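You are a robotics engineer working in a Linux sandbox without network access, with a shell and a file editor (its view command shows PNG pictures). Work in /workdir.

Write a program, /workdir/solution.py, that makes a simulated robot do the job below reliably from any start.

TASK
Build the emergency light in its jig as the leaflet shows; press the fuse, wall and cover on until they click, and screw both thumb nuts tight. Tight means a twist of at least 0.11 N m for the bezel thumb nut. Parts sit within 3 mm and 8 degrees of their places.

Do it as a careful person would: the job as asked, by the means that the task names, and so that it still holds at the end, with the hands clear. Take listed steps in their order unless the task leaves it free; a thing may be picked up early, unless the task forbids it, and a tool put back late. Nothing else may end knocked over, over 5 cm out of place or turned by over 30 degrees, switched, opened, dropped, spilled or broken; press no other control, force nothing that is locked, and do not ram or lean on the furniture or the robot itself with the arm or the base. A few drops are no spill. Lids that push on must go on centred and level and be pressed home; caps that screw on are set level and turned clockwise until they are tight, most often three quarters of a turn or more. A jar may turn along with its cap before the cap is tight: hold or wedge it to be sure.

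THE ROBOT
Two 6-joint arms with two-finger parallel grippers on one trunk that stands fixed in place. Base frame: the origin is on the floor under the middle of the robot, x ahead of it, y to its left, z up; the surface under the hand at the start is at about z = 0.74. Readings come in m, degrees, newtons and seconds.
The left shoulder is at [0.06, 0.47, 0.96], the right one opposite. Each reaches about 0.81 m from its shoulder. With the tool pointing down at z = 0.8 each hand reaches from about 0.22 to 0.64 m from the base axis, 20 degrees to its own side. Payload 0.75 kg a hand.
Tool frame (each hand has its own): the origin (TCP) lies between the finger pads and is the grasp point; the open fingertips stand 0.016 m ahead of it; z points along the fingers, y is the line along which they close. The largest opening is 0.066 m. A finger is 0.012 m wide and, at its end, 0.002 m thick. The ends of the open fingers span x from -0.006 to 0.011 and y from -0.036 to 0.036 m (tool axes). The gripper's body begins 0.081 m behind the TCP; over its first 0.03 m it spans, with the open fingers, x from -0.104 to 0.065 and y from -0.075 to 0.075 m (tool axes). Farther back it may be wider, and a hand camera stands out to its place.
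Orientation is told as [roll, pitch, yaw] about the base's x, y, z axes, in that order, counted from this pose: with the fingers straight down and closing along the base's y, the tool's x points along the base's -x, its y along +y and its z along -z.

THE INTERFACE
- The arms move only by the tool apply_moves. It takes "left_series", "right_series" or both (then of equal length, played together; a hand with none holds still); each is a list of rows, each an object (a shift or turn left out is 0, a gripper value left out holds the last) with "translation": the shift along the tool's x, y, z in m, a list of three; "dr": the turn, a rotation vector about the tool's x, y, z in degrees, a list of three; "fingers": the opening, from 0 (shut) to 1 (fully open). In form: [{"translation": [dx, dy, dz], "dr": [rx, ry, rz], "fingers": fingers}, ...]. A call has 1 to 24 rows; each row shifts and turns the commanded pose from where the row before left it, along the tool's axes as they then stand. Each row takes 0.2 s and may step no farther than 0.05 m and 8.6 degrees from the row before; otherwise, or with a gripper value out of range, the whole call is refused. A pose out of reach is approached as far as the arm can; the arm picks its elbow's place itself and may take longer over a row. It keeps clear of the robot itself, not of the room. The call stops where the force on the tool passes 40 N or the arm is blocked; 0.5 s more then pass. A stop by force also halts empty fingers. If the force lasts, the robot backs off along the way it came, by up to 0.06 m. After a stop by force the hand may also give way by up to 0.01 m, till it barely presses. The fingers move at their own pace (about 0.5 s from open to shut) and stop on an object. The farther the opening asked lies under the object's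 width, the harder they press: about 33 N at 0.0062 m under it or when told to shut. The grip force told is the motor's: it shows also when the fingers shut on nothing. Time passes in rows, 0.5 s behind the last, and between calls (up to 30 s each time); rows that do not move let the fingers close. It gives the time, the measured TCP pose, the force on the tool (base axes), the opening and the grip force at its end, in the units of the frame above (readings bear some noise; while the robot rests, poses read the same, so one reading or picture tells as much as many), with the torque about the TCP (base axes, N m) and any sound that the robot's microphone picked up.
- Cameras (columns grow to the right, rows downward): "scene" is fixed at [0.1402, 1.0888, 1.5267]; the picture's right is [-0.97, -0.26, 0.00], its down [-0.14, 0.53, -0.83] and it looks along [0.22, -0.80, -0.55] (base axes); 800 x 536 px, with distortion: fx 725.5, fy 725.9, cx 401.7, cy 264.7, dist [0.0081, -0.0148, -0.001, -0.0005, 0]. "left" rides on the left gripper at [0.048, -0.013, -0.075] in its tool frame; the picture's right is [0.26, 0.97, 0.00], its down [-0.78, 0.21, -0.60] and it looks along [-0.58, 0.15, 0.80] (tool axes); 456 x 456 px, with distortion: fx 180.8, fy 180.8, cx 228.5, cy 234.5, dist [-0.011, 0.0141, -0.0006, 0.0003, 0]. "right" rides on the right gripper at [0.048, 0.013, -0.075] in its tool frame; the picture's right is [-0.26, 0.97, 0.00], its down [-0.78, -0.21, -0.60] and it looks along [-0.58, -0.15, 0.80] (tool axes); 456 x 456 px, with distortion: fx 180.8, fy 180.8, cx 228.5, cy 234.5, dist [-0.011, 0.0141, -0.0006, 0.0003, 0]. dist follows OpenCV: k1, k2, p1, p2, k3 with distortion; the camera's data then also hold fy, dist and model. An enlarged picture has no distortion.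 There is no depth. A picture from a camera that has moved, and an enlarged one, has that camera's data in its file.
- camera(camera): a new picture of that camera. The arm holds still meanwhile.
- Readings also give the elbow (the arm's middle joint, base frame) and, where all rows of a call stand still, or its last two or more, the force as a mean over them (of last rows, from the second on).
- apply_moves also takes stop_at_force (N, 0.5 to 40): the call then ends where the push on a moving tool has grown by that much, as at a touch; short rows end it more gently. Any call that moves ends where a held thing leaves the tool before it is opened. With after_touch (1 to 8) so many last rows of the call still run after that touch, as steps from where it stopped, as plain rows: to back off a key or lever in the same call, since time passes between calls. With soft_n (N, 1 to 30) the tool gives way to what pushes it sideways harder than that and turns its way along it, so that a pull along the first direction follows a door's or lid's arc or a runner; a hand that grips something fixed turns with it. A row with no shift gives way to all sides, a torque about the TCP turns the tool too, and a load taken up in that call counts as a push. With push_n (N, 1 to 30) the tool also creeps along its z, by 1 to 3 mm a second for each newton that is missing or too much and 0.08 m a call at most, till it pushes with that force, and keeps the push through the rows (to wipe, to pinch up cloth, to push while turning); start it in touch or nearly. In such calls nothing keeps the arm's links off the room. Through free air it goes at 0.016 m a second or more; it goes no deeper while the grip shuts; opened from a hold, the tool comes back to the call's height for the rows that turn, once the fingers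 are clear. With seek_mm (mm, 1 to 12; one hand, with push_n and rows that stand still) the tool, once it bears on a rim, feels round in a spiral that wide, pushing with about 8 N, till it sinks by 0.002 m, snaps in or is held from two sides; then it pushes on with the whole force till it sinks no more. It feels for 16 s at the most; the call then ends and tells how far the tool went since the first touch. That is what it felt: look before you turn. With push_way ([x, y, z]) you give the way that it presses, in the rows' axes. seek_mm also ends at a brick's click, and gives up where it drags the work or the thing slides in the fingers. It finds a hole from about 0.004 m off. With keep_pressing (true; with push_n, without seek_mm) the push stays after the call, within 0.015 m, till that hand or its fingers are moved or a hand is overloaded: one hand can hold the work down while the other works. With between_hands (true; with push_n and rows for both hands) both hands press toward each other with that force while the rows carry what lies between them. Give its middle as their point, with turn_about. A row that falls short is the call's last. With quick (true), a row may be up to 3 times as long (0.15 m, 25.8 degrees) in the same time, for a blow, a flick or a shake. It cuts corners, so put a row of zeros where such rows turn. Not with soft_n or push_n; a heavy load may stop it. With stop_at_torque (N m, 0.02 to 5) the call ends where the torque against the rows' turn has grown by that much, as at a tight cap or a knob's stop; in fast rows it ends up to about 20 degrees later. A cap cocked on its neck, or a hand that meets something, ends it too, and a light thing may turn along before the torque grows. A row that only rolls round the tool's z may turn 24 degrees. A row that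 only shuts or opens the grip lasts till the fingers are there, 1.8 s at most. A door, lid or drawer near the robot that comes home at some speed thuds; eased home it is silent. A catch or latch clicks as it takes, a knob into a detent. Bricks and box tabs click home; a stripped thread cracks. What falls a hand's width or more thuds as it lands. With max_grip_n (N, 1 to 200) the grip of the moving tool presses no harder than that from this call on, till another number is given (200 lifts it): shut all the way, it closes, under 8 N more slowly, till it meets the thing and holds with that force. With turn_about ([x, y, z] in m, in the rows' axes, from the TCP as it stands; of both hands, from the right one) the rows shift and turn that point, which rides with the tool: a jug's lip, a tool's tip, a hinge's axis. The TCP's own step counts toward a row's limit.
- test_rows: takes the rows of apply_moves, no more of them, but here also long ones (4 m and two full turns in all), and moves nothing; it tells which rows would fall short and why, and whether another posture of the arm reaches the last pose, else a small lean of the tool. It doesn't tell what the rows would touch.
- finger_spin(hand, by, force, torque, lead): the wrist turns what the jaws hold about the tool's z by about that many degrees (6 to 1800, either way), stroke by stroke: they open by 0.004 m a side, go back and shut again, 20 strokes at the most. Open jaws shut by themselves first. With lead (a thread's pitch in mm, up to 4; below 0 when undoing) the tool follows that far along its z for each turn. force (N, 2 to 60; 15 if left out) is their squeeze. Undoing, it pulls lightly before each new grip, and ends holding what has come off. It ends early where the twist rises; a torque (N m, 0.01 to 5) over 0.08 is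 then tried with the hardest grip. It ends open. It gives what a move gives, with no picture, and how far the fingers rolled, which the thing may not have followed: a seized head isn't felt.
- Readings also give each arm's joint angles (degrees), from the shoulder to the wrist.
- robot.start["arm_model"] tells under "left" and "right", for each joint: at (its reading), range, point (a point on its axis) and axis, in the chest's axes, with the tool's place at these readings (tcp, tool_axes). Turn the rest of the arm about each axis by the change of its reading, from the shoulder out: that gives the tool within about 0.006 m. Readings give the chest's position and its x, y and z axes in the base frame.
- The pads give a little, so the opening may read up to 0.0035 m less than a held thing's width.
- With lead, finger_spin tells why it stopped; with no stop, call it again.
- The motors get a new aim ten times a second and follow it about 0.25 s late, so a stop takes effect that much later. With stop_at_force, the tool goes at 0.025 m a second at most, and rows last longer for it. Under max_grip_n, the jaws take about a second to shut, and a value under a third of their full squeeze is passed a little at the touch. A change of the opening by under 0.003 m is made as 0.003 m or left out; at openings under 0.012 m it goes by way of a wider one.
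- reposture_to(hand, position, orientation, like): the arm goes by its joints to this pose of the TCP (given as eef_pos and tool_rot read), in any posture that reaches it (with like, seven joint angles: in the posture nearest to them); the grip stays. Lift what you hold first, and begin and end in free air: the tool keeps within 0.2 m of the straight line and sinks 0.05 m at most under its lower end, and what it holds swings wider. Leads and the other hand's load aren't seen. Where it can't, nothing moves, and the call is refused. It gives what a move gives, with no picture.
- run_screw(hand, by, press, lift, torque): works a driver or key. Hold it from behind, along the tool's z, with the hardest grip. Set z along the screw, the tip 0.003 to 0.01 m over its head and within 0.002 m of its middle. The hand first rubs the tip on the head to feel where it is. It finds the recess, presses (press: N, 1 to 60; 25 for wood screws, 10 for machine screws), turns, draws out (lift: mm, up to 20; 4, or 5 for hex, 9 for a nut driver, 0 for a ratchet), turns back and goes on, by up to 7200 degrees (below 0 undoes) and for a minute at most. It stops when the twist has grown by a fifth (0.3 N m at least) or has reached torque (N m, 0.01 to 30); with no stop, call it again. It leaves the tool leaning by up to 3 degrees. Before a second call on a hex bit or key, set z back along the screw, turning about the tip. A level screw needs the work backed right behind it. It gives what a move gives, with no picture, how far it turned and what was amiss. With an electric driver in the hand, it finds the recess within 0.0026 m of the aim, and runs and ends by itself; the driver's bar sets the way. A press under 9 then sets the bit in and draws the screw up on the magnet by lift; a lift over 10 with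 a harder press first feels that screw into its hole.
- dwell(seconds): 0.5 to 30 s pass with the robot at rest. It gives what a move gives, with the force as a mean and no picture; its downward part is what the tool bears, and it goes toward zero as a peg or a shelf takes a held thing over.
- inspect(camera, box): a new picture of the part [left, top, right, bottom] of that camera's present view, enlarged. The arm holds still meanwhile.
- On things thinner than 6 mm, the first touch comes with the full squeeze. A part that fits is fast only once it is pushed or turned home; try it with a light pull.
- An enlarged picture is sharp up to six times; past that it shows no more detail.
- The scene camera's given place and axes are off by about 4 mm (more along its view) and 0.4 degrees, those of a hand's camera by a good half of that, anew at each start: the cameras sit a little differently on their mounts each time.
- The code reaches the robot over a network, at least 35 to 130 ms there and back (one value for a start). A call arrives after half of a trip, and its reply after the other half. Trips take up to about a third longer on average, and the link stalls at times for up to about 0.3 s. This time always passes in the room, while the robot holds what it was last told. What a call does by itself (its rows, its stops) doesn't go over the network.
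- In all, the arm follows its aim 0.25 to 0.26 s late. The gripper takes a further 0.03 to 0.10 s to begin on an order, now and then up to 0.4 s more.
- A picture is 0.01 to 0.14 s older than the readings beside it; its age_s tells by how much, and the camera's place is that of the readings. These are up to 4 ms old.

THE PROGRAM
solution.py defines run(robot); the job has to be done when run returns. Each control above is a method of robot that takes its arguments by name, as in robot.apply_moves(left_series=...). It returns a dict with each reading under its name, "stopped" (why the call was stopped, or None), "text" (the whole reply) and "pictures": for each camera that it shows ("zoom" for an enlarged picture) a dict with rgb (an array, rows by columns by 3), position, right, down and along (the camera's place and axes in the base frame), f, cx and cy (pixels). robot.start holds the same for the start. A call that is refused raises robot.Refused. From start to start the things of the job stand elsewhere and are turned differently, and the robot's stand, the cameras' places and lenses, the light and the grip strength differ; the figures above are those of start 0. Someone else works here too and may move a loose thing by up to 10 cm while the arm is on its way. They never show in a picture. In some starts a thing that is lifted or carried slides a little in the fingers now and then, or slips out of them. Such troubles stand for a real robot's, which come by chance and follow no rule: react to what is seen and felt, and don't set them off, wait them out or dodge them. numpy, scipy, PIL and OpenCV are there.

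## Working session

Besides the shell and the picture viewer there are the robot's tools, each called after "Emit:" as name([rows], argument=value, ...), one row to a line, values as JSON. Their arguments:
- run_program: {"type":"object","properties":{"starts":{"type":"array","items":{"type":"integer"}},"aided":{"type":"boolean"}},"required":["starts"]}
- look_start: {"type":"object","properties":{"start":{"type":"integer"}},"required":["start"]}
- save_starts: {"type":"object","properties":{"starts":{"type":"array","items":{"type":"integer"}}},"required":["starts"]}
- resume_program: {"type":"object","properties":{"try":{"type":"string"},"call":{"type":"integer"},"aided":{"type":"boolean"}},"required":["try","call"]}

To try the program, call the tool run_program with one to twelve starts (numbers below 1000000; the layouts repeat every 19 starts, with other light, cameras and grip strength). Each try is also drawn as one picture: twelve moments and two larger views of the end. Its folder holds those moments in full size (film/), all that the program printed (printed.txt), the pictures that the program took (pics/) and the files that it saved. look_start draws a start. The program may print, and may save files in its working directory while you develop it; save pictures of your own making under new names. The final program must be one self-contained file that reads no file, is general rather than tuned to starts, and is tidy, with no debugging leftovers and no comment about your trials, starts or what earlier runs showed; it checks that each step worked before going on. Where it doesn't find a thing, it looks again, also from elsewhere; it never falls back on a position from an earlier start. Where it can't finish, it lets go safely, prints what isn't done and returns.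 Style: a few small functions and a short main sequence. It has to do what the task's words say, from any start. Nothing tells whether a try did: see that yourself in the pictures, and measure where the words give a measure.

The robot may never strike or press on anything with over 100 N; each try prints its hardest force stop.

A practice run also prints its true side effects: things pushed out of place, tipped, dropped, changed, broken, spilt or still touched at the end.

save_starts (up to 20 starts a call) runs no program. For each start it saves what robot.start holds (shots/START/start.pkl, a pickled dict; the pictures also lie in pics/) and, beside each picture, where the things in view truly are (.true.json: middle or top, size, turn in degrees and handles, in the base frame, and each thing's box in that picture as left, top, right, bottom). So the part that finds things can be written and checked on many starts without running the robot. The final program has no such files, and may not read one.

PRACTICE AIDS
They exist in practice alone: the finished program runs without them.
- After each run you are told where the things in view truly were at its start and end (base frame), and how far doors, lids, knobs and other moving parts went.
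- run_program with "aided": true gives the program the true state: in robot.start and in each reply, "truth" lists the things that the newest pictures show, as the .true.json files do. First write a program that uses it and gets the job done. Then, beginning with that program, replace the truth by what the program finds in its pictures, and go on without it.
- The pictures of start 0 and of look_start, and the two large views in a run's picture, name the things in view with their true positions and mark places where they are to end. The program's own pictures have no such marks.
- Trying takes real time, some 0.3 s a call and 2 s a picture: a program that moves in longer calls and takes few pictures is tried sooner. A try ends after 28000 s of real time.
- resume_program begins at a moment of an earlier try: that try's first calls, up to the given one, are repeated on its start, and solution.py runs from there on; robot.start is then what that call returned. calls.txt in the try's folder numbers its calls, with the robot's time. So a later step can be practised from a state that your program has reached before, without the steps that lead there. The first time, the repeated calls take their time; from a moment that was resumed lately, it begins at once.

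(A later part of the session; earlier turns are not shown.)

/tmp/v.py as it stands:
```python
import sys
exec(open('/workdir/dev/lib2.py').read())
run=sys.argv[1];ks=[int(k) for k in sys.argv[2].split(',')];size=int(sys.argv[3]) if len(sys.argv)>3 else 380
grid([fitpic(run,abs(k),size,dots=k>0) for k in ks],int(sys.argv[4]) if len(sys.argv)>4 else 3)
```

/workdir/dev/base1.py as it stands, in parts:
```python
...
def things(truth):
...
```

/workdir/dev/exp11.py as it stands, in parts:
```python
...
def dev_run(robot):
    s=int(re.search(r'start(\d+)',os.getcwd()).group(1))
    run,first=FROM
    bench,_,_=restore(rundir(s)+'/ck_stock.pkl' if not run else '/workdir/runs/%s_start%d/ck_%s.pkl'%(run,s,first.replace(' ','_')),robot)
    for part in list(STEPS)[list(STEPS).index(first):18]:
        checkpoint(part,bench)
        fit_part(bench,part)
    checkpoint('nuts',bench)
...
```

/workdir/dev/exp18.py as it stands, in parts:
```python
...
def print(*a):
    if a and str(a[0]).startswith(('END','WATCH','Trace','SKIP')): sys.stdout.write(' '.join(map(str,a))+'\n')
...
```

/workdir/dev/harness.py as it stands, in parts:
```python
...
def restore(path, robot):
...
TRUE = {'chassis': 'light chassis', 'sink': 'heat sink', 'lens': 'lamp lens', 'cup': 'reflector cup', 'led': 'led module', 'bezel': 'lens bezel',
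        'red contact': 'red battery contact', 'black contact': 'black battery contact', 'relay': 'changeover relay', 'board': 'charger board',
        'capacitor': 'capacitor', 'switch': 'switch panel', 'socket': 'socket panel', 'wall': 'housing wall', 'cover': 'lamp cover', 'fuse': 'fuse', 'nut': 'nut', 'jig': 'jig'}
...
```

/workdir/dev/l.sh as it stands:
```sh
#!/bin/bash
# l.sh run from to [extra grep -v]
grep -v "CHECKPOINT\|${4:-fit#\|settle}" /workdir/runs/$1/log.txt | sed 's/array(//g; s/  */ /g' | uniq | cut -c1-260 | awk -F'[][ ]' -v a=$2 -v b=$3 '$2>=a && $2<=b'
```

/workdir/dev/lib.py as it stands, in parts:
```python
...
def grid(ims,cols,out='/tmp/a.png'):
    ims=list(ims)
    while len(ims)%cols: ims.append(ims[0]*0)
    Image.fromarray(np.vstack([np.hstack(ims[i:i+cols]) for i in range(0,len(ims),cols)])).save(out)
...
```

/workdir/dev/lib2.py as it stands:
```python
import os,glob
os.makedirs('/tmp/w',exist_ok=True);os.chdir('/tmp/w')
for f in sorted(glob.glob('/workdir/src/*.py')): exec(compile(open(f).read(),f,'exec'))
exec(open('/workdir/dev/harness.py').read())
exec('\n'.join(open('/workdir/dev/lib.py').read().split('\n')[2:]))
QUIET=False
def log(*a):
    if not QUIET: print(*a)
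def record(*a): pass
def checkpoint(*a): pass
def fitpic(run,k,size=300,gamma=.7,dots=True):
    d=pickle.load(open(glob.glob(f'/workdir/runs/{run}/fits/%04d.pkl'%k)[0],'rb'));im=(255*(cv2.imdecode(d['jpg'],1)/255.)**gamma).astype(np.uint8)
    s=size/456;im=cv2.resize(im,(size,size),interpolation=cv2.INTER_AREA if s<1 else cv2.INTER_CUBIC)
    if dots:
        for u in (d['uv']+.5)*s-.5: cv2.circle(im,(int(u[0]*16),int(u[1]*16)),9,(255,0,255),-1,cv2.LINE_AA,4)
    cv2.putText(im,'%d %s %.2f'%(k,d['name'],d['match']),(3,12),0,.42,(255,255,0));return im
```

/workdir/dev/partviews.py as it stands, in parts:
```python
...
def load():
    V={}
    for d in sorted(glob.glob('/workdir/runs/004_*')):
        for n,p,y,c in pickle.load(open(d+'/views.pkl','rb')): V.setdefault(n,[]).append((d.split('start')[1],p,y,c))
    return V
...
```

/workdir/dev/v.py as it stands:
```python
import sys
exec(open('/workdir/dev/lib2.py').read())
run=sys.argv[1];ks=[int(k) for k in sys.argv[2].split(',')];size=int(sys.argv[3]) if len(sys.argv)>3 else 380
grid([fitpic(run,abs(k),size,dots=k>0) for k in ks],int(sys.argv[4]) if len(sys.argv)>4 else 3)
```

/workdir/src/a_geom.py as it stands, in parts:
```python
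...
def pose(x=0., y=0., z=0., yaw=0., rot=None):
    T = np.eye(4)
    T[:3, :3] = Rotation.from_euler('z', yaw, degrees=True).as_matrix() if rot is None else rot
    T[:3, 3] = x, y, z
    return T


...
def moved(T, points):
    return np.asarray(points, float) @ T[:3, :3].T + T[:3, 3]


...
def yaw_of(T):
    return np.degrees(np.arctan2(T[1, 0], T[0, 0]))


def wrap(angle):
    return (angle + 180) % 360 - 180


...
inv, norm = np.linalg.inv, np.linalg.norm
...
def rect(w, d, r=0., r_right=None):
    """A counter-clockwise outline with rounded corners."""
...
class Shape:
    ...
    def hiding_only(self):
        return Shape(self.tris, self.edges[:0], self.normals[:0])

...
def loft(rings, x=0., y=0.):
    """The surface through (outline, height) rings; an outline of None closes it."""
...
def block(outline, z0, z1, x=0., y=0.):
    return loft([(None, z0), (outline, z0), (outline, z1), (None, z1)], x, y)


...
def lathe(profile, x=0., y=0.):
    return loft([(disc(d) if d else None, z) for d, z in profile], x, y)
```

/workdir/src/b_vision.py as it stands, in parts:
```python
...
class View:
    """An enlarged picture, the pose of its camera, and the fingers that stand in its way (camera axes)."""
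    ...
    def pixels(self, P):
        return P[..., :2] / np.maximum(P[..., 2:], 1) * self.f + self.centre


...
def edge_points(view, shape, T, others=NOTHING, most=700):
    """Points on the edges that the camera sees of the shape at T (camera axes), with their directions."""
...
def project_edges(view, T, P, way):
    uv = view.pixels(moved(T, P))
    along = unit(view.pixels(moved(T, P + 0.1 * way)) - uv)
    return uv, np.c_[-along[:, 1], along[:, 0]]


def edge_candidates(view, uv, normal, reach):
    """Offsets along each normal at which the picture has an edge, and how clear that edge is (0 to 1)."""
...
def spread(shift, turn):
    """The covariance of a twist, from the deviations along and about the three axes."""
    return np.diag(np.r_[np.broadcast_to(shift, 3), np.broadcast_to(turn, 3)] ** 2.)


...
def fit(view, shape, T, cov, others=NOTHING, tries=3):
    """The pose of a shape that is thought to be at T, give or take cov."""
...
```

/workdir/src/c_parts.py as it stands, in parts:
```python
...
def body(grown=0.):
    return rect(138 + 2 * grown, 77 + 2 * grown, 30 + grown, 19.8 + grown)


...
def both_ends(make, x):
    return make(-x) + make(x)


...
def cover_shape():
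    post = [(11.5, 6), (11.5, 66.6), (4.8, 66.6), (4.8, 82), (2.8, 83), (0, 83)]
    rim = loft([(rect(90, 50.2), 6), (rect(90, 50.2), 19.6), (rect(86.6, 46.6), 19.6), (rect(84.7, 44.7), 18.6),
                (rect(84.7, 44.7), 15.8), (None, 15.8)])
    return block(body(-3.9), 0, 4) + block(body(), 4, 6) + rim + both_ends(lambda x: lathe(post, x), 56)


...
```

```bash
cd /workdir; dev/l.sh 035_start21 0 9999 "fit#\|settle\|held" | cut -c1-330
```

```text
[175 286] at before [ 0.02 -0.52 7.73 0.11 -0.24 -0.12] [1.0, -1.8, 2.4] jig [424.53 -30.17]
[176 304] TEXT apply_moves ['the left tool went since the first touch: [-0.0008, 0.0002, -0.0053]'] None
[176 304] SEEK took 17.6 None
[176 304] at AFTER [-0.97 0.53 -0.92 0.94 0.72 -0.9 ] [7.8, -7.5, 10.2] jig [424.53 -30.17]
[178 306] at lifted [-2.09 3.28 5.06 0.77 0.91 -0.07] [1.9, -1.3, -7.2] jig [424.61 -30.49]
[183 311] at before [-0.49 0.97 4.43 0.48 -0.14 -0.27] [2.6, -3.8, -3.1] jig [424.56 -30.27]
[184 330] TEXT apply_moves ['the left tool went since the first touch: [0.0011, 0.0009, -0.0001]'] None
[184 330] SEEK took 18.4 None
[184 330] at AFTER [ 9.44 -4.07 5.5 -2.49 -2.2 0.43] [-1.7, 2.4, 6.6] jig [424.56 -30.27]
[186 332] at lifted [ 1.34 0.72 7.31 0.41 -0.7 0.51] [2.7, -3.0, -6.5] jig [424.59 -30.41]
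[189 334] at before [-1.77 0.64 7.44 -0.18 0.33 -0.16] [-2.7, 3.8, -2.5] jig [424.86 -30.42]
[190 351] at AFTER [-1.5 -0.01 0.9 -3.31 -0.95 -0.25] [-3.5, 3.7, 0.0] jig [424.86 -30.42]
[192 354] at lifted [-1.32 2.94 12.76 0.21 -0.3 -0.21] [0.7, -1.1, -6.9] jig [424.45 -30.32]
[197 358] at before [-0.38 1.73 6.26 -0.15 0.35 -0.06] [9.1, -9.9, -6.1] jig [424.5 -30.26]
[198 377] TEXT apply_moves ['the left tool went since the first touch: [0.0012, 0.0005, -0.0001]'] None
[198 377] SEEK took 18.8 None
[198 377] at AFTER [ 8.13 -6.06 5.76 -3.11 -1.8 0.16] [10.0, -11.8, 7.6] jig [424.5 -30.26]
[200 380] at lifted [ 2.21 2.05 5.06 0.32 -0.42 0.28] [1.8, -2.4, -7.1] jig [424.53 -30.15]
[205 385] at before [-0.84 -1.47 7.71 -0.69 0.02 0.2 ] [-5.5, 4.7, -3.3] jig [424.58 -30.23]
[206 403] TEXT apply_moves ['the left tool went since the first touch: [-0.0052, 0.0025, -0.0029]'] None
[206 403] SEEK took 18.4 None
[206 403] at AFTER [-0.22 -5.37 3.54 -2.73 -1.18 0.6 ] [5.2, -5.6, 10.3] jig [424.58 -30.23]
[208 406] at lifted [-1.12 1.23 6.21 -1.46 -0.61 0.44] [1.2, -1.8, -5.8] jig [424.65 -30.28]
[213 411] at before [-0.12 3.77 4.68 1.17 0.11 -0.6 ] [6.2, -7.6, -3.8] jig [424.63 -30.23]
[214 429] TEXT apply_moves ['the left tool went since the first touch: [-0.0037, 0.0005, -0.001]'] None
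[214 429] SEEK took 18.6 None
[214 429] at AFTER [ 4.42 -0.66 4.07 -1.16 -2.38 -2.47] [12.6, -9.8, 7.2] jig [424.63 -30.23]
[216 432] at lifted [-0.74 4.84 6.09 1.02 -1.71 -1.35] [9.9, -9.4, -8.7] jig [424.52 -30.35]
[221 437] at before [ 6.56 5.73 5.44 -0.02 -0.39 -0.04] [6.2, -6.0, -4.9] jig [424.5 -30.22]
[222 455] TEXT apply_moves ['the left tool went since the first touch: [-0.0015, 0.0001, -0.0005]'] None
[222 455] SEEK took 18.4 None
[222 455] at AFTER [10.98 -0.47 4.65 -2.37 -2.16 -0.07] [0.4, 1.4, 10.9] jig [424.5 -30.22]
[224 457] at lifted [ 6.68 3.61 6.02 1.13 -1.42 -0.13] [1.2, -0.5, -5.8] jig [424.28 -30.33]
```

```bash
cd /workdir; dev/l.sh 034_start28 406 450 "settle\|] held" | cut -c1-170 | head -48
```

```text
[406 642] gripped cover gap 51.7 width 50.2 slip [ 0.25 -1.37 -1.03 0.41 0.51 0.01] 31.9
[411 652] fit#164 work m=0.00 n=0 d=[-0. 0. 0. 0. 0. 0.]
[411 652] fit#165 held cover m=0.56 n=878 d=[ 0.06 -0.51 0.14 -0.04 0.02 -0.36]
[411 652] held [0.56, 0.51] [ 2.49 -0.72 -0.58 -0.72 0.2 -0.73]
[413 655] fit#166 work m=0.74 n=80 d=[ 1.27 0.07 0.3 0.05 0.02 -0.56]
[413 655] fit#167 held cover m=0.56 n=854 d=[-0.13 -0.21 -0.35 -0.29 0.58 -0.1 ]
[413 655] held [0.56, 0.5] [ 2.43 -0.28 -0.79 -0.78 0.24 -0.37]
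[416 659] fit#168 work m=0.00 n=0 d=[-0. 0. 0. -0. 0. -0.]
[416 659] fit#169 held cover m=0.56 n=903 d=[ 0.22 0.07 0.21 0.15 -0.52 0.03]
[416 659] held [0.56, 0.56] [-0.16 -0.06 0.23 -0.01 -0.03 0.03]
[418 665] at [ 2.5 -2.07 4.55 -0.94 -0.48 0.24] [17.0, -16.1, 1.6]
[420 666] fit#170 work m=0.00 n=0 d=[-0. 0. 0. -0. 0. -0.]
[420 666] fit#171 held cover m=0.57 n=894 d=[-0.13 0.04 -0.22 -0.01 0.72 0.04]
[420 666] held [0.57, 0.57] [-0.54 -0.09 -0.36 -0.19 1.32 0.04]
[421 671] at [ 1.96 -1.49 4.51 -0.59 -0.57 -0.22] [18.5, -17.2, -0.4]
[423 672] fit#172 work m=0.00 n=0 d=[-0. 0. 0. -0. 0. -0.]
[423 672] fit#173 held cover m=0.56 n=888 d=[ 0. 0.02 -0.18 -0.05 0.43 0.01]
[423 672] held [0.56, 0.55] [-0.34 -0.07 -0.31 -0.23 0.99 -0.01]
[425 678] at [ 0.93 -0.7 4.56 -0.88 -0.36 0.33] [-1.9, 2.6, -2.7]
[427 679] fit#174 work m=0.00 n=0 d=[-0. 0. 0. -0. 0. -0.]
[427 679] fit#175 held cover m=0.54 n=875 d=[-0.07 0.04 -0.6 -0.13 1.11 0.03]
[427 679] held [0.54, 0.54] [ 1.26 -0.08 -0.75 -0.62 1.39 -0.13]
[429 685] at [-0.35 -2.64 5.03 -0.66 -0.34 0.25] [-2.0, 1.3, -3.1]
[431 686] fit#176 work m=0.00 n=0 d=[-0. 0. 0. -0. 0. -0.]
[431 686] fit#177 held cover m=0.55 n=881 d=[-0.45 -0.1 0.07 -0.13 0.5 0.01]
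[431 686] held [0.55, 0.55] [-0.54 -0.12 0.2 -0.11 0.44 0.03]
[433 692] at [ 0.85 -1.11 4.87 -0.45 -0.13 0.4 ] [2.2, -1.4, -1.5]
[435 693] fit#178 work m=0.00 n=0 d=[-0. 0. 0. -0. 0. -0.]
[435 693] fit#179 held cover m=0.55 n=835 d=[-0.22 -0.09 -0.25 -0.24 1.03 0.03]
[435 693] held [0.55, 0.55] [-0.24 -0.12 -0.3 -0.27 1.09 0.02]
[437 699] at [ 0.92 0.3 4.9 -0.37 -0.25 -0.1 ] [0.2, -0.9, -2.6]
[439 700] fit#180 work m=0.00 n=0 d=[-0. 0. 0. -0. 0. -0.]
[439 700] fit#181 held cover m=0.56 n=825 d=[-0.15 0.01 -0.38 -0.07 0.91 0.04]
[439 700] held [0.56, 0.55] [-0.14 0.05 -0.41 -0.02 0.94 0.05]
[441 706] at [-0.87 -0.94 4.87 -0.44 -0.11 -0.37] [-7.0, 6.0, -2.7]
[443 707] fit#182 work m=0.00 n=0 d=[-0. 0. 0. -0. 0. -0.]
[443 707] fit#183 held cover m=0.55 n=831 d=[-0.09 0.05 -0.16 -0. 0.52 0.03]
[443 707] held [0.55, 0.55] [-0.1 0.06 -0.18 0. 0.55 0.03]
[445 712] at [ 1.93 -0.87 5.32 -0.73 -0.22 0.46] [13.6, -11.6, -1.0]
[445 712] MISHAP the cover does not go in
[449 716] fit#184 work m=0.00 n=0 d=[-0. 0. 0. 0. 0. -0.]
[449 716] fit#185 held cover m=0.55 n=819 d=[-0.03 0.04 -0.12 0.03 0.19 0.02]
[449 716] held [0.55, 0.55] [-0.04 0.04 -0.1 0.02 0.17 0.03]
```

```bash
cd /workdir; export OMP_NUM_THREADS=1 OPENBLAS_NUM_THREADS=1; python dev/v.py 034_start28 166,167,-171,171,183,163 440 3
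```

```text
(no output)
```

View /tmp/a.png

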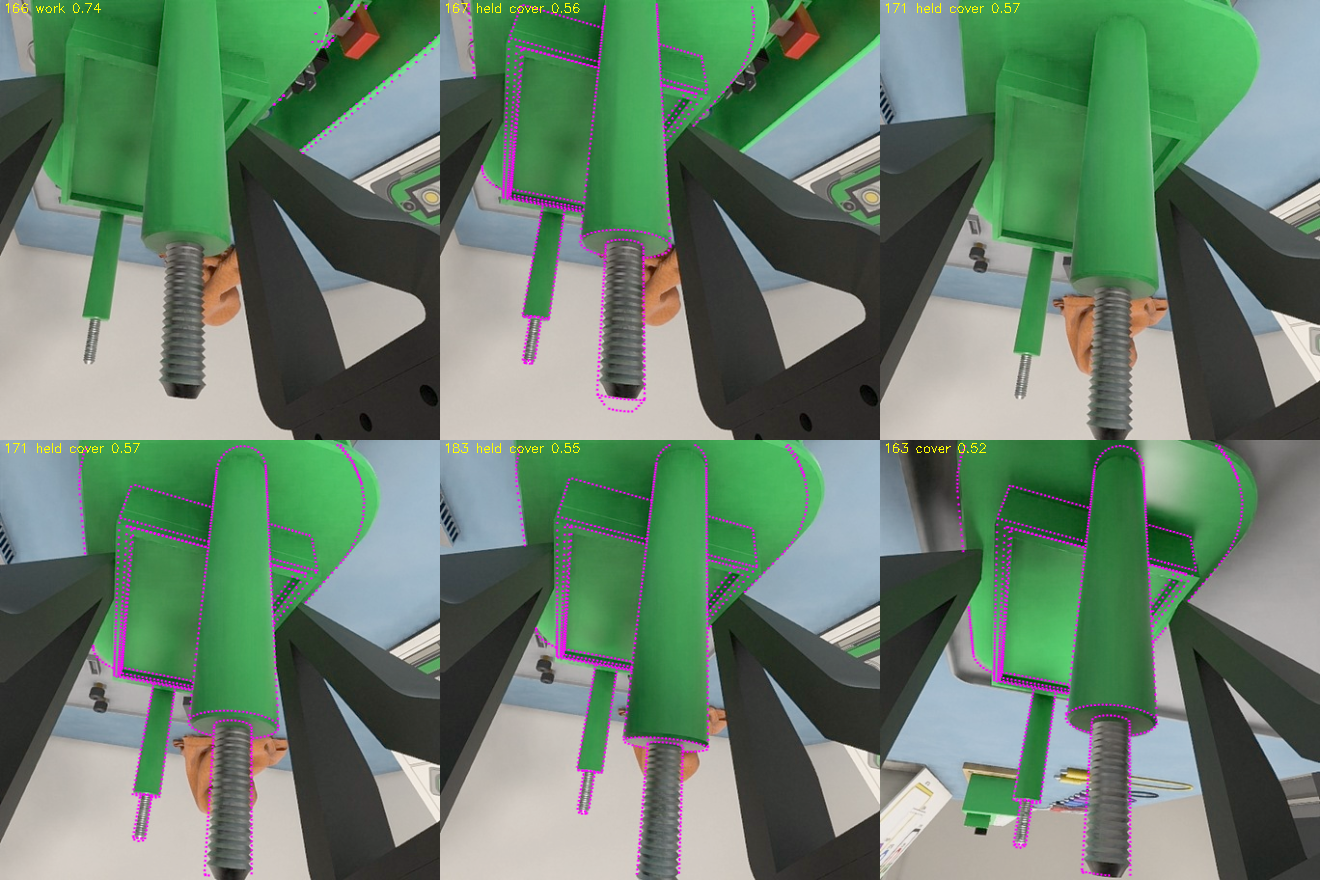

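```bash
cd /workdir; export OMP_NUM_THREADS=1 OPENBLAS_NUM_THREADS=1; cat > dev/an14.py <<'EOF'
exec(open('/workdir/dev/lib2.py').read())
for r in sorted(glob.glob('/workdir/runs/034_*')):
    b,sh,truth=restore(r+'/ck_stock.pkl',None)
    out=[]
    for n in ('chassis','wall','cover'):
        t=b.things[n]
        c=[v for v in truth.values() if TRUE[n] in v['name']]
        c=min(c,key=lambda v:v['call'])
        out.append('%s true %s %4d est %s'%(n,np.round(np.array(c['centre'][:2])*1000).astype(int),c['yaw'],None if t.pose is None else (np.round(t.pose[:2,3]-np.array(c['centre'][:2])*1000).astype(int),round(wrap(yaw_of(t.pose)-c['yaw'])))))
    print(r[-2:],' | '.join(out).replace('array',''))
EOF
timeout 200 python dev/an14.py; grep -h "locate cover" runs/034_*/log.txt | cut -c1-200
```

```text
19 chassis true [346 350]  -90 est (([ 7, -4]), 0) | wall true [454 350]  -90 est (([ 7, -4]), -1) | cover true [562 350]  -90 est (([ 6, -5]), 0)
[93 120] locate cover [(0.61, 0.51, 566.0, 344.0, 745.0), (0.29, 0.26, 340.0, 6.0, 742.0), (0.21, 0.2, 529.0, -231.0, 742.0)]
[92 115] locate cover [(0.53, 0.47, 511.0, 300.0, 743.0), (0.34, 0.23, 286.0, 156.0, 742.0), (0.45, 0.21, 705.0, -199.0, 745.0)]
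[91 107] locate cover [(0.46, 0.43, 507.0, 304.0, 744.0), (0.37, 0.21, 286.0, 159.0, 742.0), (0.21, 0.18, 481.0, -273.0, 742.0)]
[93 114] locate cover [(0.69, 0.54, 565.0, 351.0, 744.0), (0.32, 0.22, 556.0, -228.0, 742.0), (0.33, 0.2, 706.0, -159.0, 742.0)]
[93 115] locate cover [(0.36, 0.51, 607.0, 348.0, 742.0), (0.33, 0.27, 394.0, 81.0, 742.0), (0.21, 0.23, 577.0, -234.0, 742.0)]
[505 792] locate cover [(0.47, 0.21, 611.0, 351.0, 742.0), (0.33, 0.16, 391.0, 222.0, 742.0), (0.18, 0.14, 628.0, -480.0, 742.0)]
[517 820] locate cover [(0.41, 0.19, 610.0, 350.0, 742.0), (0.19, 0.09, 625.0, 387.0, 742.0), (0.23, 0.07, 628.0, 210.0, 742.0)]
[92 110] locate cover [(0.56, 0.5, 562.0, 299.0, 744.0), (0.26, 0.21, 553.0, -357.0, 742.0), (0.34, 0.19, 595.0, 18.0, 742.0)]
[92 112] locate cover [(0.57, 0.42, 509.0, 350.0, 747.0), (0.22, 0.25, 502.0, -282.0, 742.0), (0.38, 0.19, 301.0, 210.0, 742.0)]
[94 115] locate cover [(0.57, 0.39, 517.0, 294.0, 746.0), (0.37, 0.22, 700.0, -183.0, 742.0), (0.36, 0.21, 337.0, 135.0, 742.0)]
[93 117] locate cover [(0.55, 0.41, 566.0, 249.0, 744.0), (0.41, 0.24, 341.0, 106.0, 738.0), (0.28, 0.22, 541.0, -342.0, 742.0)]
[92 120] locate cover [(0.43, 0.44, 613.0, 192.0, 741.0), (0.32, 0.25, 445.0, 48.0, 742.0), (0.28, 0.22, 586.0, -384.0, 742.0)]
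[93 115] locate cover [(0.54, 0.45, 510.0, 200.0, 743.0), (0.32, 0.29, 286.0, 54.0, 742.0), (0.35, 0.21, 670.0, -222.0, 742.0)]
[93 118] locate cover [(0.59, 0.52, 560.0, 357.0, 742.0), (0.31, 0.33, 358.0, 78.0, 742.0), (0.36, 0.2, 697.0, -147.0, 742.0)]Traceback (most recent call last):
  File "/workdir/dev/an14.py", line 8, in <module>
    c=min(c,key=lambda v:v['call'])
ValueError: min() iterable argument is empty
```

```bash
cd /workdir; export OMP_NUM_THREADS=1 OPENBLAS_NUM_THREADS=1; cat > dev/an14.py <<'EOF'
exec(open('/workdir/dev/lib2.py').read())
for r in sorted(glob.glob('/workdir/runs/034_*')):
    b,sh,truth=restore(r+'/ck_stock.pkl',None)
    print(r[-2:],[None if b.things[n].pose is None else round(yaw_of(b.things[n].pose)) for n in ('jig','chassis','wall','cover','nests')])
for r in sorted(glob.glob('/workdir/runs/01[34]_*')):
    try: b,sh,truth=restore(r+'/ck_shots.pkl',None)
    except Exception as e: print(r,e); continue
    print(r[-7:],len(sh),end='; ')
EOF
timeout 200 python dev/an14.py; ls shots | tr '\n' ' '; python - <<'EOF'
import json,glob
for s in range(19):
    for f in glob.glob('/workdir/shots/%d/pics/*scene.true.json'%s):
        d=json.load(open(f)); d=d['things'] if isinstance(d,dict) and 'things' in d else d
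        print(s,[(t['name'][:5],t.get('yaw')) for t in d if any(k in t['name'] for k in ('cover','housing','chassis','jig'))],end=' ')
EOF
```

```text
19 [-90, -90, -91, -90, -85]
21 [-90, -90, -90, -90, -90]
23 [-90, -90, -90, 91, -88]
24 [-90, -90, -90, -90, -90]
27 [-90, -90, -90, None, -84]
28 [-91, -91, -91, 89, -87]
29 [-90, -90, -90, -90, -91]
31 [-91, -91, -91, 89, -87]
32 [-90, -90, -90, -90, -96]
34 [-91, -91, -91, -91, -86]
35 [-90, -90, -90, -90, -91]
37 [-89, -89, -89, -89, -93]
_start1 24; _start2 24; _start3 24; _start4 24; _start5 24; _start6 24; _start7 24; _start8 24; _start9 24; _start0 24; start10 24; start11 24; start12 24; start13 24; start14 24; start15 24; start16 24; start17 24; start18 24; 0 1 10 11 12 13 14 15 16 17 18 2 3 4 5 6 7 8 9 0 [('light', -90.0), ('housi', -90.0), ('lamp ', -90.0)] 1 [('light', -90.0), ('housi', -90.0)] 2 [('light', -90.0), ('housi', -90.0)] 3 [('light', -90.0), ('housi', -90.0)] 4 [('light', -90.0), ('housi', -90.0)] 5 [('light', -90.0), ('housi', -90.0)] 6 [('light', -90.0), ('housi', -90.0)] 7 [('light', -90.0), ('housi', -90.0)] 8 [('light', -90.0), ('housi', -90.0)] 9 [('light', -90.0), ('housi', -90.0)] 10 [('light', -90.0), ('housi', -90.0)] 11 [('light', -85.0), ('housi', -85.0)] 12 [('light', -90.0), ('housi', -90.0)] 13 [('light', -90.0), ('housi', -90.0)] 14 [('light', -90.0), ('housi', -90.0)] 15 [('light', -90.0), ('housi', -90.0)] 16 [('light', -90.0), ('housi', -90.0)] 17 [('light', -94.0), ('housi', -94.0)] 18 [('light', -90.0), ('housi', -90.0)] 
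```

```bash
cd /workdir; export OMP_NUM_THREADS=1 OPENBLAS_NUM_THREADS=1; grep "fit#.* cover" runs/034_start{24,27,29}/log.txt | sed 's/runs.034_start//; s/.log.txt//' | awk '{print $1,$3,$4,$5,$6,$7}' | cut -c1-60 | head -50 | tr '\n' ';'
```

```text
24:[93 fit#8 cover m=0.56 n=933 d=[-1.03;24:[93 fit#9 cover m=0.69 n=345 d=[;24:[93 fit#10 cover m=0.32 n=817 d=[-0.25;24:[93 fit#11 cover m=0.26 n=874 d=[;24:[93 fit#12 cover m=0.33 n=584 d=[-3.05;24:[93 fit#13 cover m=0.31 n=499 d=[;24:[385 fit#159 cover m=0.52 n=977 d=[-0.94;24:[387 fit#160 cover m=0.51 n=1022 d=[;24:[392 fit#161 cover m=0.53 n=1005 d=[-0.16;24:[397 fit#163 held cover m=0.52 n=927;24:[399 fit#165 held cover m=0.52 n=918;24:[402 fit#167 held cover m=0.51 n=982;24:[410 fit#169 seated cover m=0.50 n=1029;24:[424 fit#172 seated cover m=0.53 n=977;27:[93 fit#9 cover m=0.36 n=868 d=[;27:[93 fit#10 cover m=0.33 n=703 d=[;27:[93 fit#11 cover m=0.30 n=686 d=[-0.87;27:[93 fit#12 cover m=0.19 n=1089 d=[;27:[93 fit#13 cover m=0.21 n=551 d=[;27:[505 fit#185 cover m=0.39 n=670 d=[-2.73;27:[505 fit#186 cover m=0.47 n=324 d=[-2.76;27:[505 fit#187 cover m=0.30 n=1011 d=[;27:[505 fit#188 cover m=0.33 n=892 d=[;27:[505 fit#189 cover m=0.18 n=926 d=[-1.43;27:[507 fit#190 cover m=0.39 n=909 d=[;27:[508 fit#191 cover m=0.39 n=904 d=[;27:[517 fit#192 cover m=0.41 n=520 d=[-0.89;27:[517 fit#193 cover m=0.34 n=465 d=[;27:[517 fit#194 cover m=0.18 n=891 d=[;27:[517 fit#195 cover m=0.19 n=568 d=[-0.31;27:[517 fit#196 cover m=0.23 n=812 d=[-4.14;29:[92 fit#9 cover m=0.57 n=648 d=[;29:[92 fit#10 cover m=0.18 n=994 d=[2.84;29:[92 fit#11 cover m=0.22 n=831 d=[-1.46;29:[92 fit#12 cover m=0.33 n=1074 d=[;29:[92 fit#13 cover m=0.38 n=863 d=[;29:[407 fit#168 cover m=0.53 n=962 d=[-0.05;29:[409 fit#169 cover m=0.49 n=1130 d=[-0.83;29:[416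 fit#170 cover m=0.52 n=1001 d=[;29:[421 fit#172 held cover m=0.53 n=986;29:[423 fit#174 held cover m=0.49 n=978;29:[426 fit#176 held cover m=0.54 n=977;29:[430 fit#178 held cover m=0.53 n=992;29:[434 fit#180 held cover m=0.53 n=987;29:[438 fit#182 held cover m=0.53 n=986;29:[442 fit#184 held cover m=0.53 n=984;29:[446 fit#186 held cover m=0.53 n=981;29:[450 fit#188 held cover m=0.52 n=979;29:[454 fit#190 held cover m=0.52 n=982;29:[460 fit#192 held cover m=0.54 n=975;
```

```bash
cd /workdir; export OMP_NUM_THREADS=1 OPENBLAS_NUM_THREADS=1; cat > /tmp/v2.py <<'EOF'
import sys
exec(open('/workdir/dev/lib2.py').read())
size=int(sys.argv[2]) if len(sys.argv)>2 else 440
grid([fitpic('034_start'+a.split(':')[0] if '_' not in a else a.split(':')[0],abs(int(a.split(':')[1])),size,dots=int(a.split(':')[1])>0) for a in sys.argv[1].split(',')],int(sys.argv[3]) if len(sys.argv)>3 else 3)
EOF
cp /tmp/v2.py dev/v2.py; python dev/v2.py 24:159,24:-159,24:169,27:9,27:190,29:176 460
```

```text
(no output)
```

View /tmp/a.png

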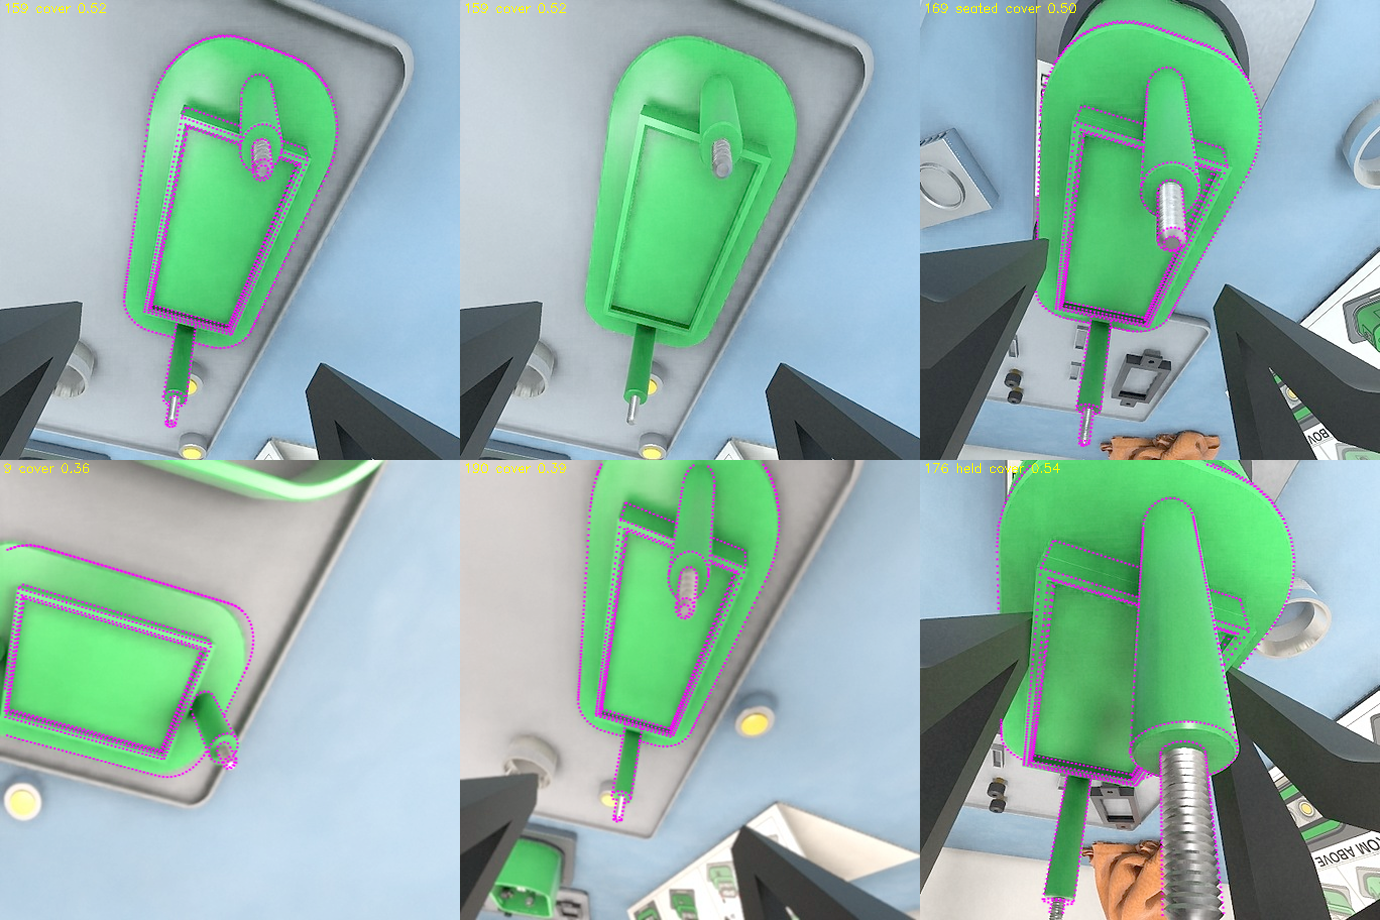

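```bash
cd /workdir; export OMP_NUM_THREADS=1 OPENBLAS_NUM_THREADS=1; cat >> dev/lib2.py <<'EOF'
def loadfit(path):
    d=pickle.load(open(path,'rb'))
    v=View(dict(rgb=cv2.imdecode(d['jpg'],1),f=d['f'],cx=d['centre'][0],cy=d['centre'][1]),d['camera'])
    return v,d
def fits_named(pred,runs='034_*'):
    out=[]
    for r in sorted(glob.glob('/workdir/runs/'+runs)):
        for l in open(r+'/log.txt'):
            if 'fit#' in l:
                k=int(l.split('fit#')[1].split()[0]); name=l.split('fit#')[1].split(' ',1)[1].split(' m=')[0]; m=float(l.split(' m=')[1].split()[0]); n=int(l[1:].split()[0])
                if pred(name,m,n): out.append((r.split('/')[-1],k,name,m,n,r+'/fits/%04d.pkl'%k))
    return out
EOF
cat > dev/an15.py <<'EOF'
exec(open('/workdir/dev/lib2.py').read())
F=fits_named(lambda name,m,n: name=='cover' and m>0.35)
def cov_shape(kind):
    post = [(11.5, 6), (11.5, 66.6), (4.8, 66.6), (4.8, 81), (0, 81)]
    R=rect(90, 50.2)
    if kind==0: return cover_shape()
    if kind==1: rim=loft([(R,6),(R,19.6),(rect(84.7, 44.7), 19.6),(rect(84.7, 44.7), 15.8), (None, 15.8)])
    if kind==2: rim=block(R,6,19.6)
    if kind==3: rim=loft([(R,6),(R,19.6),(rect(86.6, 46.6), 19.6),(None, 19.6)])
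    if kind==4: rim=block(R,6,19.6)+block(rect(84.7, 44.7),19.6,19.61).hiding_only()
    return block(body(-3.9), 0, 4) + block(body(), 4, 6) + rim + both_ends(lambda x: lathe(post, x), 56)
shapes=[cov_shape(k) for k in (0,1,2,3)]
seen={}
for run,k,name,m,n,p in F:
    v,d=loadfit(p); T=d['pose']
    if abs(abs(wrap(yaw_of(T)))-90)>8 or T[1,3]<150 or T[0,3]<480: continue
    seen[run]=seen.get(run,0)+1
    if seen[run]>3: continue
    if yaw_of(T)>0: T=T@pose(yaw=180)
    row=[]
    for s in shapes:
        a=fit(v,s,T,spread(1,[.3,.3,1])); b=fit(v,s,T@pose(yaw=180),spread(1,[.3,.3,1]))
        row.append('%.2f/%.2f'%(a.match,b.match))
    print(run[-2:],k,n,'dist %.0f'%norm(v.camera[:3,3]-T[:3,3]),*row)
EOF
timeout 500 python dev/an15.py
```

```text
19 11 93 dist 279 0.45/0.44 0.45/0.44 0.49/0.47 0.49/0.47
19 12 93 dist 307 0.57/0.56 0.59/0.57 0.58/0.58 0.58/0.58
19 160 373 dist 207 0.40/0.38 0.42/0.39 0.43/0.35 0.43/0.35
21 12 92 dist 340 0.47/0.46 0.48/0.47 0.46/0.46 0.46/0.46
21 13 92 dist 292 0.47/0.47 0.46/0.44 0.42/0.39 0.42/0.39
21 201 457 dist 210 0.42/0.40 0.43/0.40 0.44/0.37 0.44/0.37
23 11 91 dist 339 0.45/0.44 0.43/0.43 0.42/0.43 0.42/0.43
23 12 91 dist 285 0.40/0.41 0.36/0.38 0.43/0.39 0.43/0.39
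23 183 472 dist 202 0.44/0.43 0.43/0.41 0.43/0.41 0.43/0.41
24 8 93 dist 285 0.53/0.51 0.51/0.50 0.49/0.45 0.49/0.45
24 9 93 dist 306 0.64/0.62 0.67/0.63 0.67/0.62 0.67/0.62
24 159 385 dist 212 0.46/0.42 0.50/0.44 0.48/0.38 0.48/0.38
27 9 93 dist 287 0.35/0.35 0.35/0.35 0.38/0.39 0.38/0.39
27 185 505 dist 284 0.36/0.37 0.37/0.39 0.39/0.36 0.39/0.36
27 186 505 dist 311 0.39/0.40 0.42/0.44 0.46/0.47 0.46/0.47
28 12 92 dist 301 0.54/0.53 0.58/0.56 0.55/0.53 0.55/0.53
28 13 92 dist 284 0.48/0.49 0.55/0.51 0.44/0.43 0.44/0.43
28 160 396 dist 204 0.51/0.46 0.50/0.43 0.39/0.45 0.39/0.45
29 9 92 dist 288 0.54/0.52 0.56/0.53 0.53/0.50 0.53/0.50
29 168 407 dist 209 0.49/0.44 0.54/0.47 0.51/0.39 0.51/0.39
29 169 409 dist 140 0.45/0.43 0.54/0.48 0.51/0.43 0.51/0.43
31 11 94 dist 332 0.50/0.48 0.50/0.49 0.49/0.47 0.49/0.47
31 12 94 dist 285 0.55/0.54 0.58/0.54 0.52/0.45 0.52/0.45
31 156 377 dist 200 0.49/0.46 0.48/0.44 0.49/0.45 0.49/0.45
32 12 93 dist 311 0.51/0.48 0.50/0.46 0.51/0.46 0.51/0.46
32 13 93 dist 273 0.49/0.44 0.45/0.45 0.46/0.44 0.46/0.44
32 164 383 dist 180 0.36/0.36 0.45/0.44 0.45/0.41 0.45/0.41
34 11 92 dist 275 0.39/0.39 0.42/0.41 0.40/0.39 0.40/0.39
34 12 92 dist 319 0.38/0.35 0.42/0.40 0.39/0.39 0.39/0.39
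34 160 439 dist 201 0.43/0.41 0.52/0.50 0.50/0.47 0.50/0.47
35 12 93 dist 316 0.48/0.45 0.48/0.46 0.49/0.45 0.49/0.45
35 13 93 dist 308 0.49/0.46 0.49/0.47 0.47/0.43 0.47/0.43
35 163 385 dist 203 0.42/0.39 0.48/0.45 0.49/0.44 0.49/0.44
37 9 93 dist 287 0.43/0.43 0.48/0.46 0.46/0.40 0.46/0.40
37 10 93 dist 307 0.56/0.55 0.58/0.54 0.56/0.55 0.56/0.55
37 156 377 dist 211 0.44/0.39 0.46/0.40 0.46/0.36 0.46/0.36
```

```bash
cd /workdir; export OMP_NUM_THREADS=1 OPENBLAS_NUM_THREADS=1; cat > dev/an16.py <<'EOF'
exec(open('/workdir/dev/lib2.py').read())
F=fits_named(lambda name,m,n: name=='cover' and m>0.35 and n>200)
import collections
S=collections.defaultdict(list)
shape=cover_shape()
ims=[]
for run,k,name,m,n,p in F:
    v,d=loadfit(p); T=d['pose']
    if abs(abs(wrap(yaw_of(T)))-90)>8 or T[1,3]<150 or T[0,3]<480 or norm(v.camera[:3,3]-T[:3,3])<170: continue
    if yaw_of(T)>0: T=T@pose(yaw=180)
    T=fit(v,shape,T,spread(1,[.3,.3,1])).pose
    C=inv(v.camera)@T
    P,way=edge_points(v,shape,C)
    uv,nrm=project_edges(v,C,P,way)
    off,clear=edge_candidates(v,uv,nrm,8)
    mm=moved(C,P)[:,2]/v.f
    j=(clear*np.exp(-(off/5)**2/2)).argmax(1); o=off[np.arange(len(P)),j]; c=clear[np.arange(len(P)),j]
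    out=np.sign(((v.pixels(moved(C,P*[1.01,1.01,1]))-uv)*nrm).sum(1))
    for p_,o_,c_,w_ in zip(P,o*out*mm,c,way):
        if abs(p_[2]-6)<.01 or abs(p_[2]-4)<.01:
            if abs(p_[0])>62 and abs(p_[1])<12: g='end%+d'%np.sign(p_[0])
            elif abs(p_[1])>38.4: g='side%+d'%np.sign(p_[1])
            elif abs(p_[1])>10 and (abs(p_[0])>46 or abs(p_[1])>26): g='corner%+d%+d'%(np.sign(p_[0]),np.sign(p_[1]))
            else: g='inner'
            g+=' z%d'%p_[2]
        elif abs(w_[2])>.9: g='vert %s'%('post' if abs(p_[0])>46 and p_[2]<66 else 'stud' if p_[2]>66 else 'rim')
        else: g='z%.1f w%.0f'%(p_[2],2*max(abs(p_[0])-19.9,abs(p_[1]))) if p_[2]<25 else 'top'
        S[g].append((o_,c_))
for g in sorted(S):
    a=np.array(S[g]);
    if len(a)>30: print('%-18s n %5d clear %.2f  off %.2f +- %.2f'%(g,len(a),a[:,1].mean(),np.median(a[a[:,1]>.4,0]) if (a[:,1]>.4).any() else 9,np.std(a[a[:,1]>.4,0])))
EOF
timeout 500 python dev/an16.py; python dev/v2.py 28:-160,31:-156,32:-164 460
```

```text
corner+1+1 z4      n    43 clear 0.99  off -0.31 +- 0.11
corner+1+1 z6      n   231 clear 0.94  off -0.10 +- 0.26
corner+1-1 z4      n    61 clear 0.92  off -0.20 +- 0.19
corner+1-1 z6      n   289 clear 0.92  off -0.13 +- 0.34
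corner-1+1 z4      n    64 clear 0.90  off -0.26 +- 0.22
corner-1+1 z6      n   343 clear 0.91  off 0.01 +- 0.26
corner-1-1 z4      n   106 clear 0.90  off -0.20 +- 0.26
corner-1-1 z6      n   277 clear 0.88  off 0.04 +- 0.20
end+1 z4           n    66 clear 0.97  off -0.31 +- 0.04
end+1 z6           n   129 clear 0.94  off -0.01 +- 0.23
end-1 z4           n   107 clear 0.92  off -0.30 +- 0.23
end-1 z6           n   134 clear 0.90  off -0.02 +- 0.25
inner z6           n   607 clear 0.76  off 0.25 +- 1.17
side+1 z6          n   720 clear 0.90  off 0.15 +- 0.28
side-1 z4          n   122 clear 0.86  off -0.14 +- 0.47
side-1 z6          n   750 clear 0.91  off -0.26 +- 0.41
top                n  1267 clear 0.84  off -0.01 +- 0.73
vert post          n  1058 clear 0.91  off -0.16 +- 0.43
vert rim           n   123 clear 0.86  off 1.00 +- 0.58
vert stud          n   384 clear 0.93  off 0.12 +- 0.71
z15.8 w45          n  1611 clear 0.94  off 0.30 +- 0.59
z18.6 w45          n  2026 clear 0.93  off 0.52 +- 0.76
z19.6 w47          n  2084 clear 0.94  off -0.23 +- 0.72
z19.6 w50          n  2198 clear 0.93  off 0.15 +- 1.29
```

View /tmp/a.png

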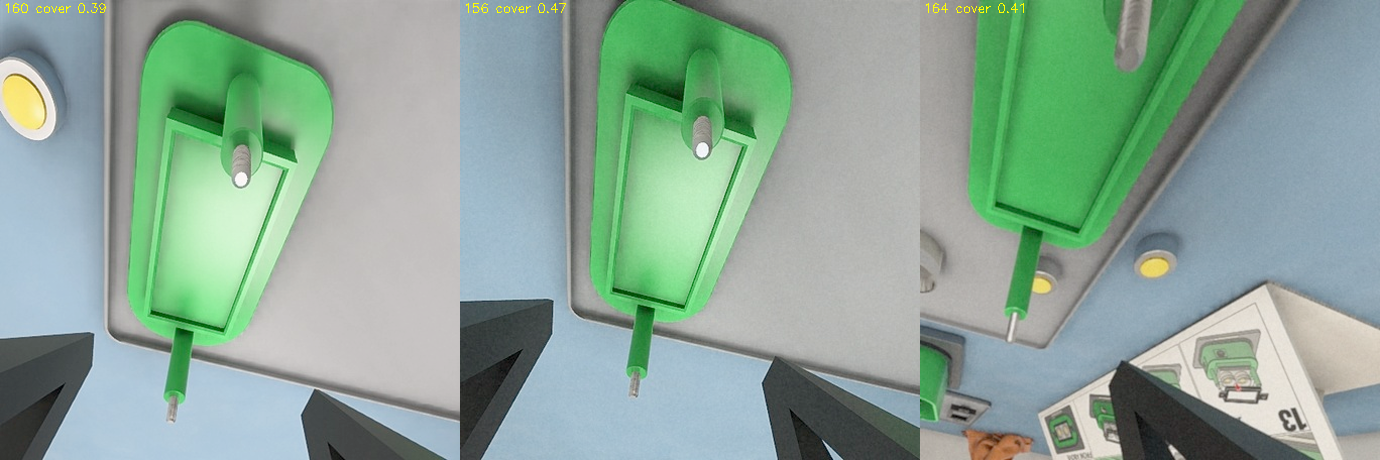

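```bash
cd /workdir; export OMP_NUM_THREADS=1 OPENBLAS_NUM_THREADS=1; python - <<'EOF'
s=open('dev/an15.py').read()
s=s.replace("    return block(body(-3.9), 0, 4)","    if kind==5: rim=block(R,6,19.6).hiding_only()\n    if kind==6: return block(body(), 4.8, 6) + block(R,6,19.6).hiding_only() + both_ends(lambda x: lathe(post, x), 56)\n    return block(body(-3.9), 0, 4)").replace("(0,1,2,3)","(0,5,6)").replace("name=='cover'","name in ('cover','held cover')").replace("T[1,3]<150 or T[0,3]<480","(name=='cover' and (T[1,3]<150 or T[0,3]<480))").replace("seen[run]=seen.get(run,0)+1\n    if seen[run]>3","seen[run,name]=seen.get((run,name),0)+1\n    if seen[run,name]>(3 if name=='cover' else 1)")
open('dev/an15.py','w').write(s)
EOF
timeout 500 python dev/an15.py
```

```text
19 11 93 dist 279 0.45/0.44 0.59/0.54 0.59/0.54
19 12 93 dist 307 0.57/0.56 0.52/0.49 0.54/0.50
19 160 373 dist 207 0.40/0.38 0.56/0.50 0.57/0.50
19 164 387 dist 123 0.44/0.50 0.60/0.57 0.60/0.57
21 12 92 dist 340 0.47/0.46 0.57/0.53 0.61/0.45
21 13 92 dist 292 0.47/0.47 0.71/0.65 0.71/0.65
21 201 457 dist 210 0.42/0.40 0.57/0.49 0.59/0.50
21 205 469 dist 122 0.51/0.51 0.60/0.58 0.61/0.57
23 11 91 dist 339 0.45/0.44 0.54/0.51 0.57/0.43
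23 12 91 dist 285 0.40/0.41 0.60/0.54 0.61/0.54
23 183 472 dist 202 0.44/0.43 0.60/0.54 0.61/0.54
23 187 484 dist 118 0.48/0.48 0.58/0.60 0.58/0.60
24 8 93 dist 285 0.53/0.51 0.64/0.55 0.66/0.55
24 9 93 dist 306 0.64/0.62 0.62/0.57 0.64/0.59
24 159 385 dist 212 0.46/0.42 0.62/0.51 0.63/0.51
24 163 397 dist 126 0.51/0.49 0.65/0.63 0.65/0.60
27 9 93 dist 287 0.35/0.35 0.51/0.54 0.51/0.54
27 185 505 dist 284 0.36/0.37 0.53/0.52 0.52/0.51
27 186 505 dist 311 0.39/0.40 0.35/0.42 0.36/0.41
28 12 92 dist 301 0.54/0.53 0.60/0.56 0.61/0.57
28 13 92 dist 284 0.48/0.49 0.67/0.57 0.67/0.56
28 160 396 dist 204 0.51/0.46 0.66/0.45 0.67/0.59
28 165 411 dist 123 0.53/0.55 0.66/0.64 0.65/0.63
29 9 92 dist 288 0.54/0.52 0.66/0.61 0.67/0.62
29 168 407 dist 209 0.49/0.44 0.69/0.52 0.69/0.52
29 169 409 dist 140 0.45/0.43 0.66/0.55 0.67/0.56
29 172 421 dist 120 0.51/0.48 0.65/0.64 0.66/0.67
31 11 94 dist 332 0.50/0.48 0.61/0.53 0.64/0.57
31 12 94 dist 285 0.55/0.54 0.70/0.63 0.70/0.61
31 156 377 dist 200 0.49/0.46 0.66/0.58 0.66/0.58
31 160 390 dist 117 0.53/0.53 0.64/0.64 0.64/0.64
32 12 93 dist 311 0.51/0.48 0.51/0.46 0.53/0.45
32 13 93 dist 273 0.49/0.44 0.60/0.52 0.61/0.52
32 164 383 dist 180 0.36/0.36 0.64/0.58 0.63/0.57
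32 168 394 dist 107 0.52/0.54 0.73/0.77 0.73/0.77
34 11 92 dist 275 0.39/0.39 0.40/0.46 0.42/0.47
34 12 92 dist 319 0.38/0.35 0.55/0.46 0.58/0.47
34 160 439 dist 201 0.43/0.41 0.44/0.42 0.49/0.46
34 164 449 dist 152 0.48/0.43 0.55/0.46 0.47/0.42
35 12 93 dist 316 0.48/0.45 0.57/0.54 0.57/0.54
35 13 93 dist 308 0.49/0.46 0.56/0.54 0.56/0.55
35 163 385 dist 203 0.42/0.39 0.63/0.55 0.63/0.55
35 167 399 dist 130 0.57/0.50 0.71/0.57 0.63/0.55
37 9 93 dist 287 0.43/0.43 0.61/0.54 0.61/0.54
37 10 93 dist 307 0.56/0.55 0.57/0.53 0.59/0.54
37 156 377 dist 211 0.44/0.39 0.62/0.48 0.63/0.48
37 160 389 dist 122 0.51/0.50 0.65/0.60 0.65/0.60
```

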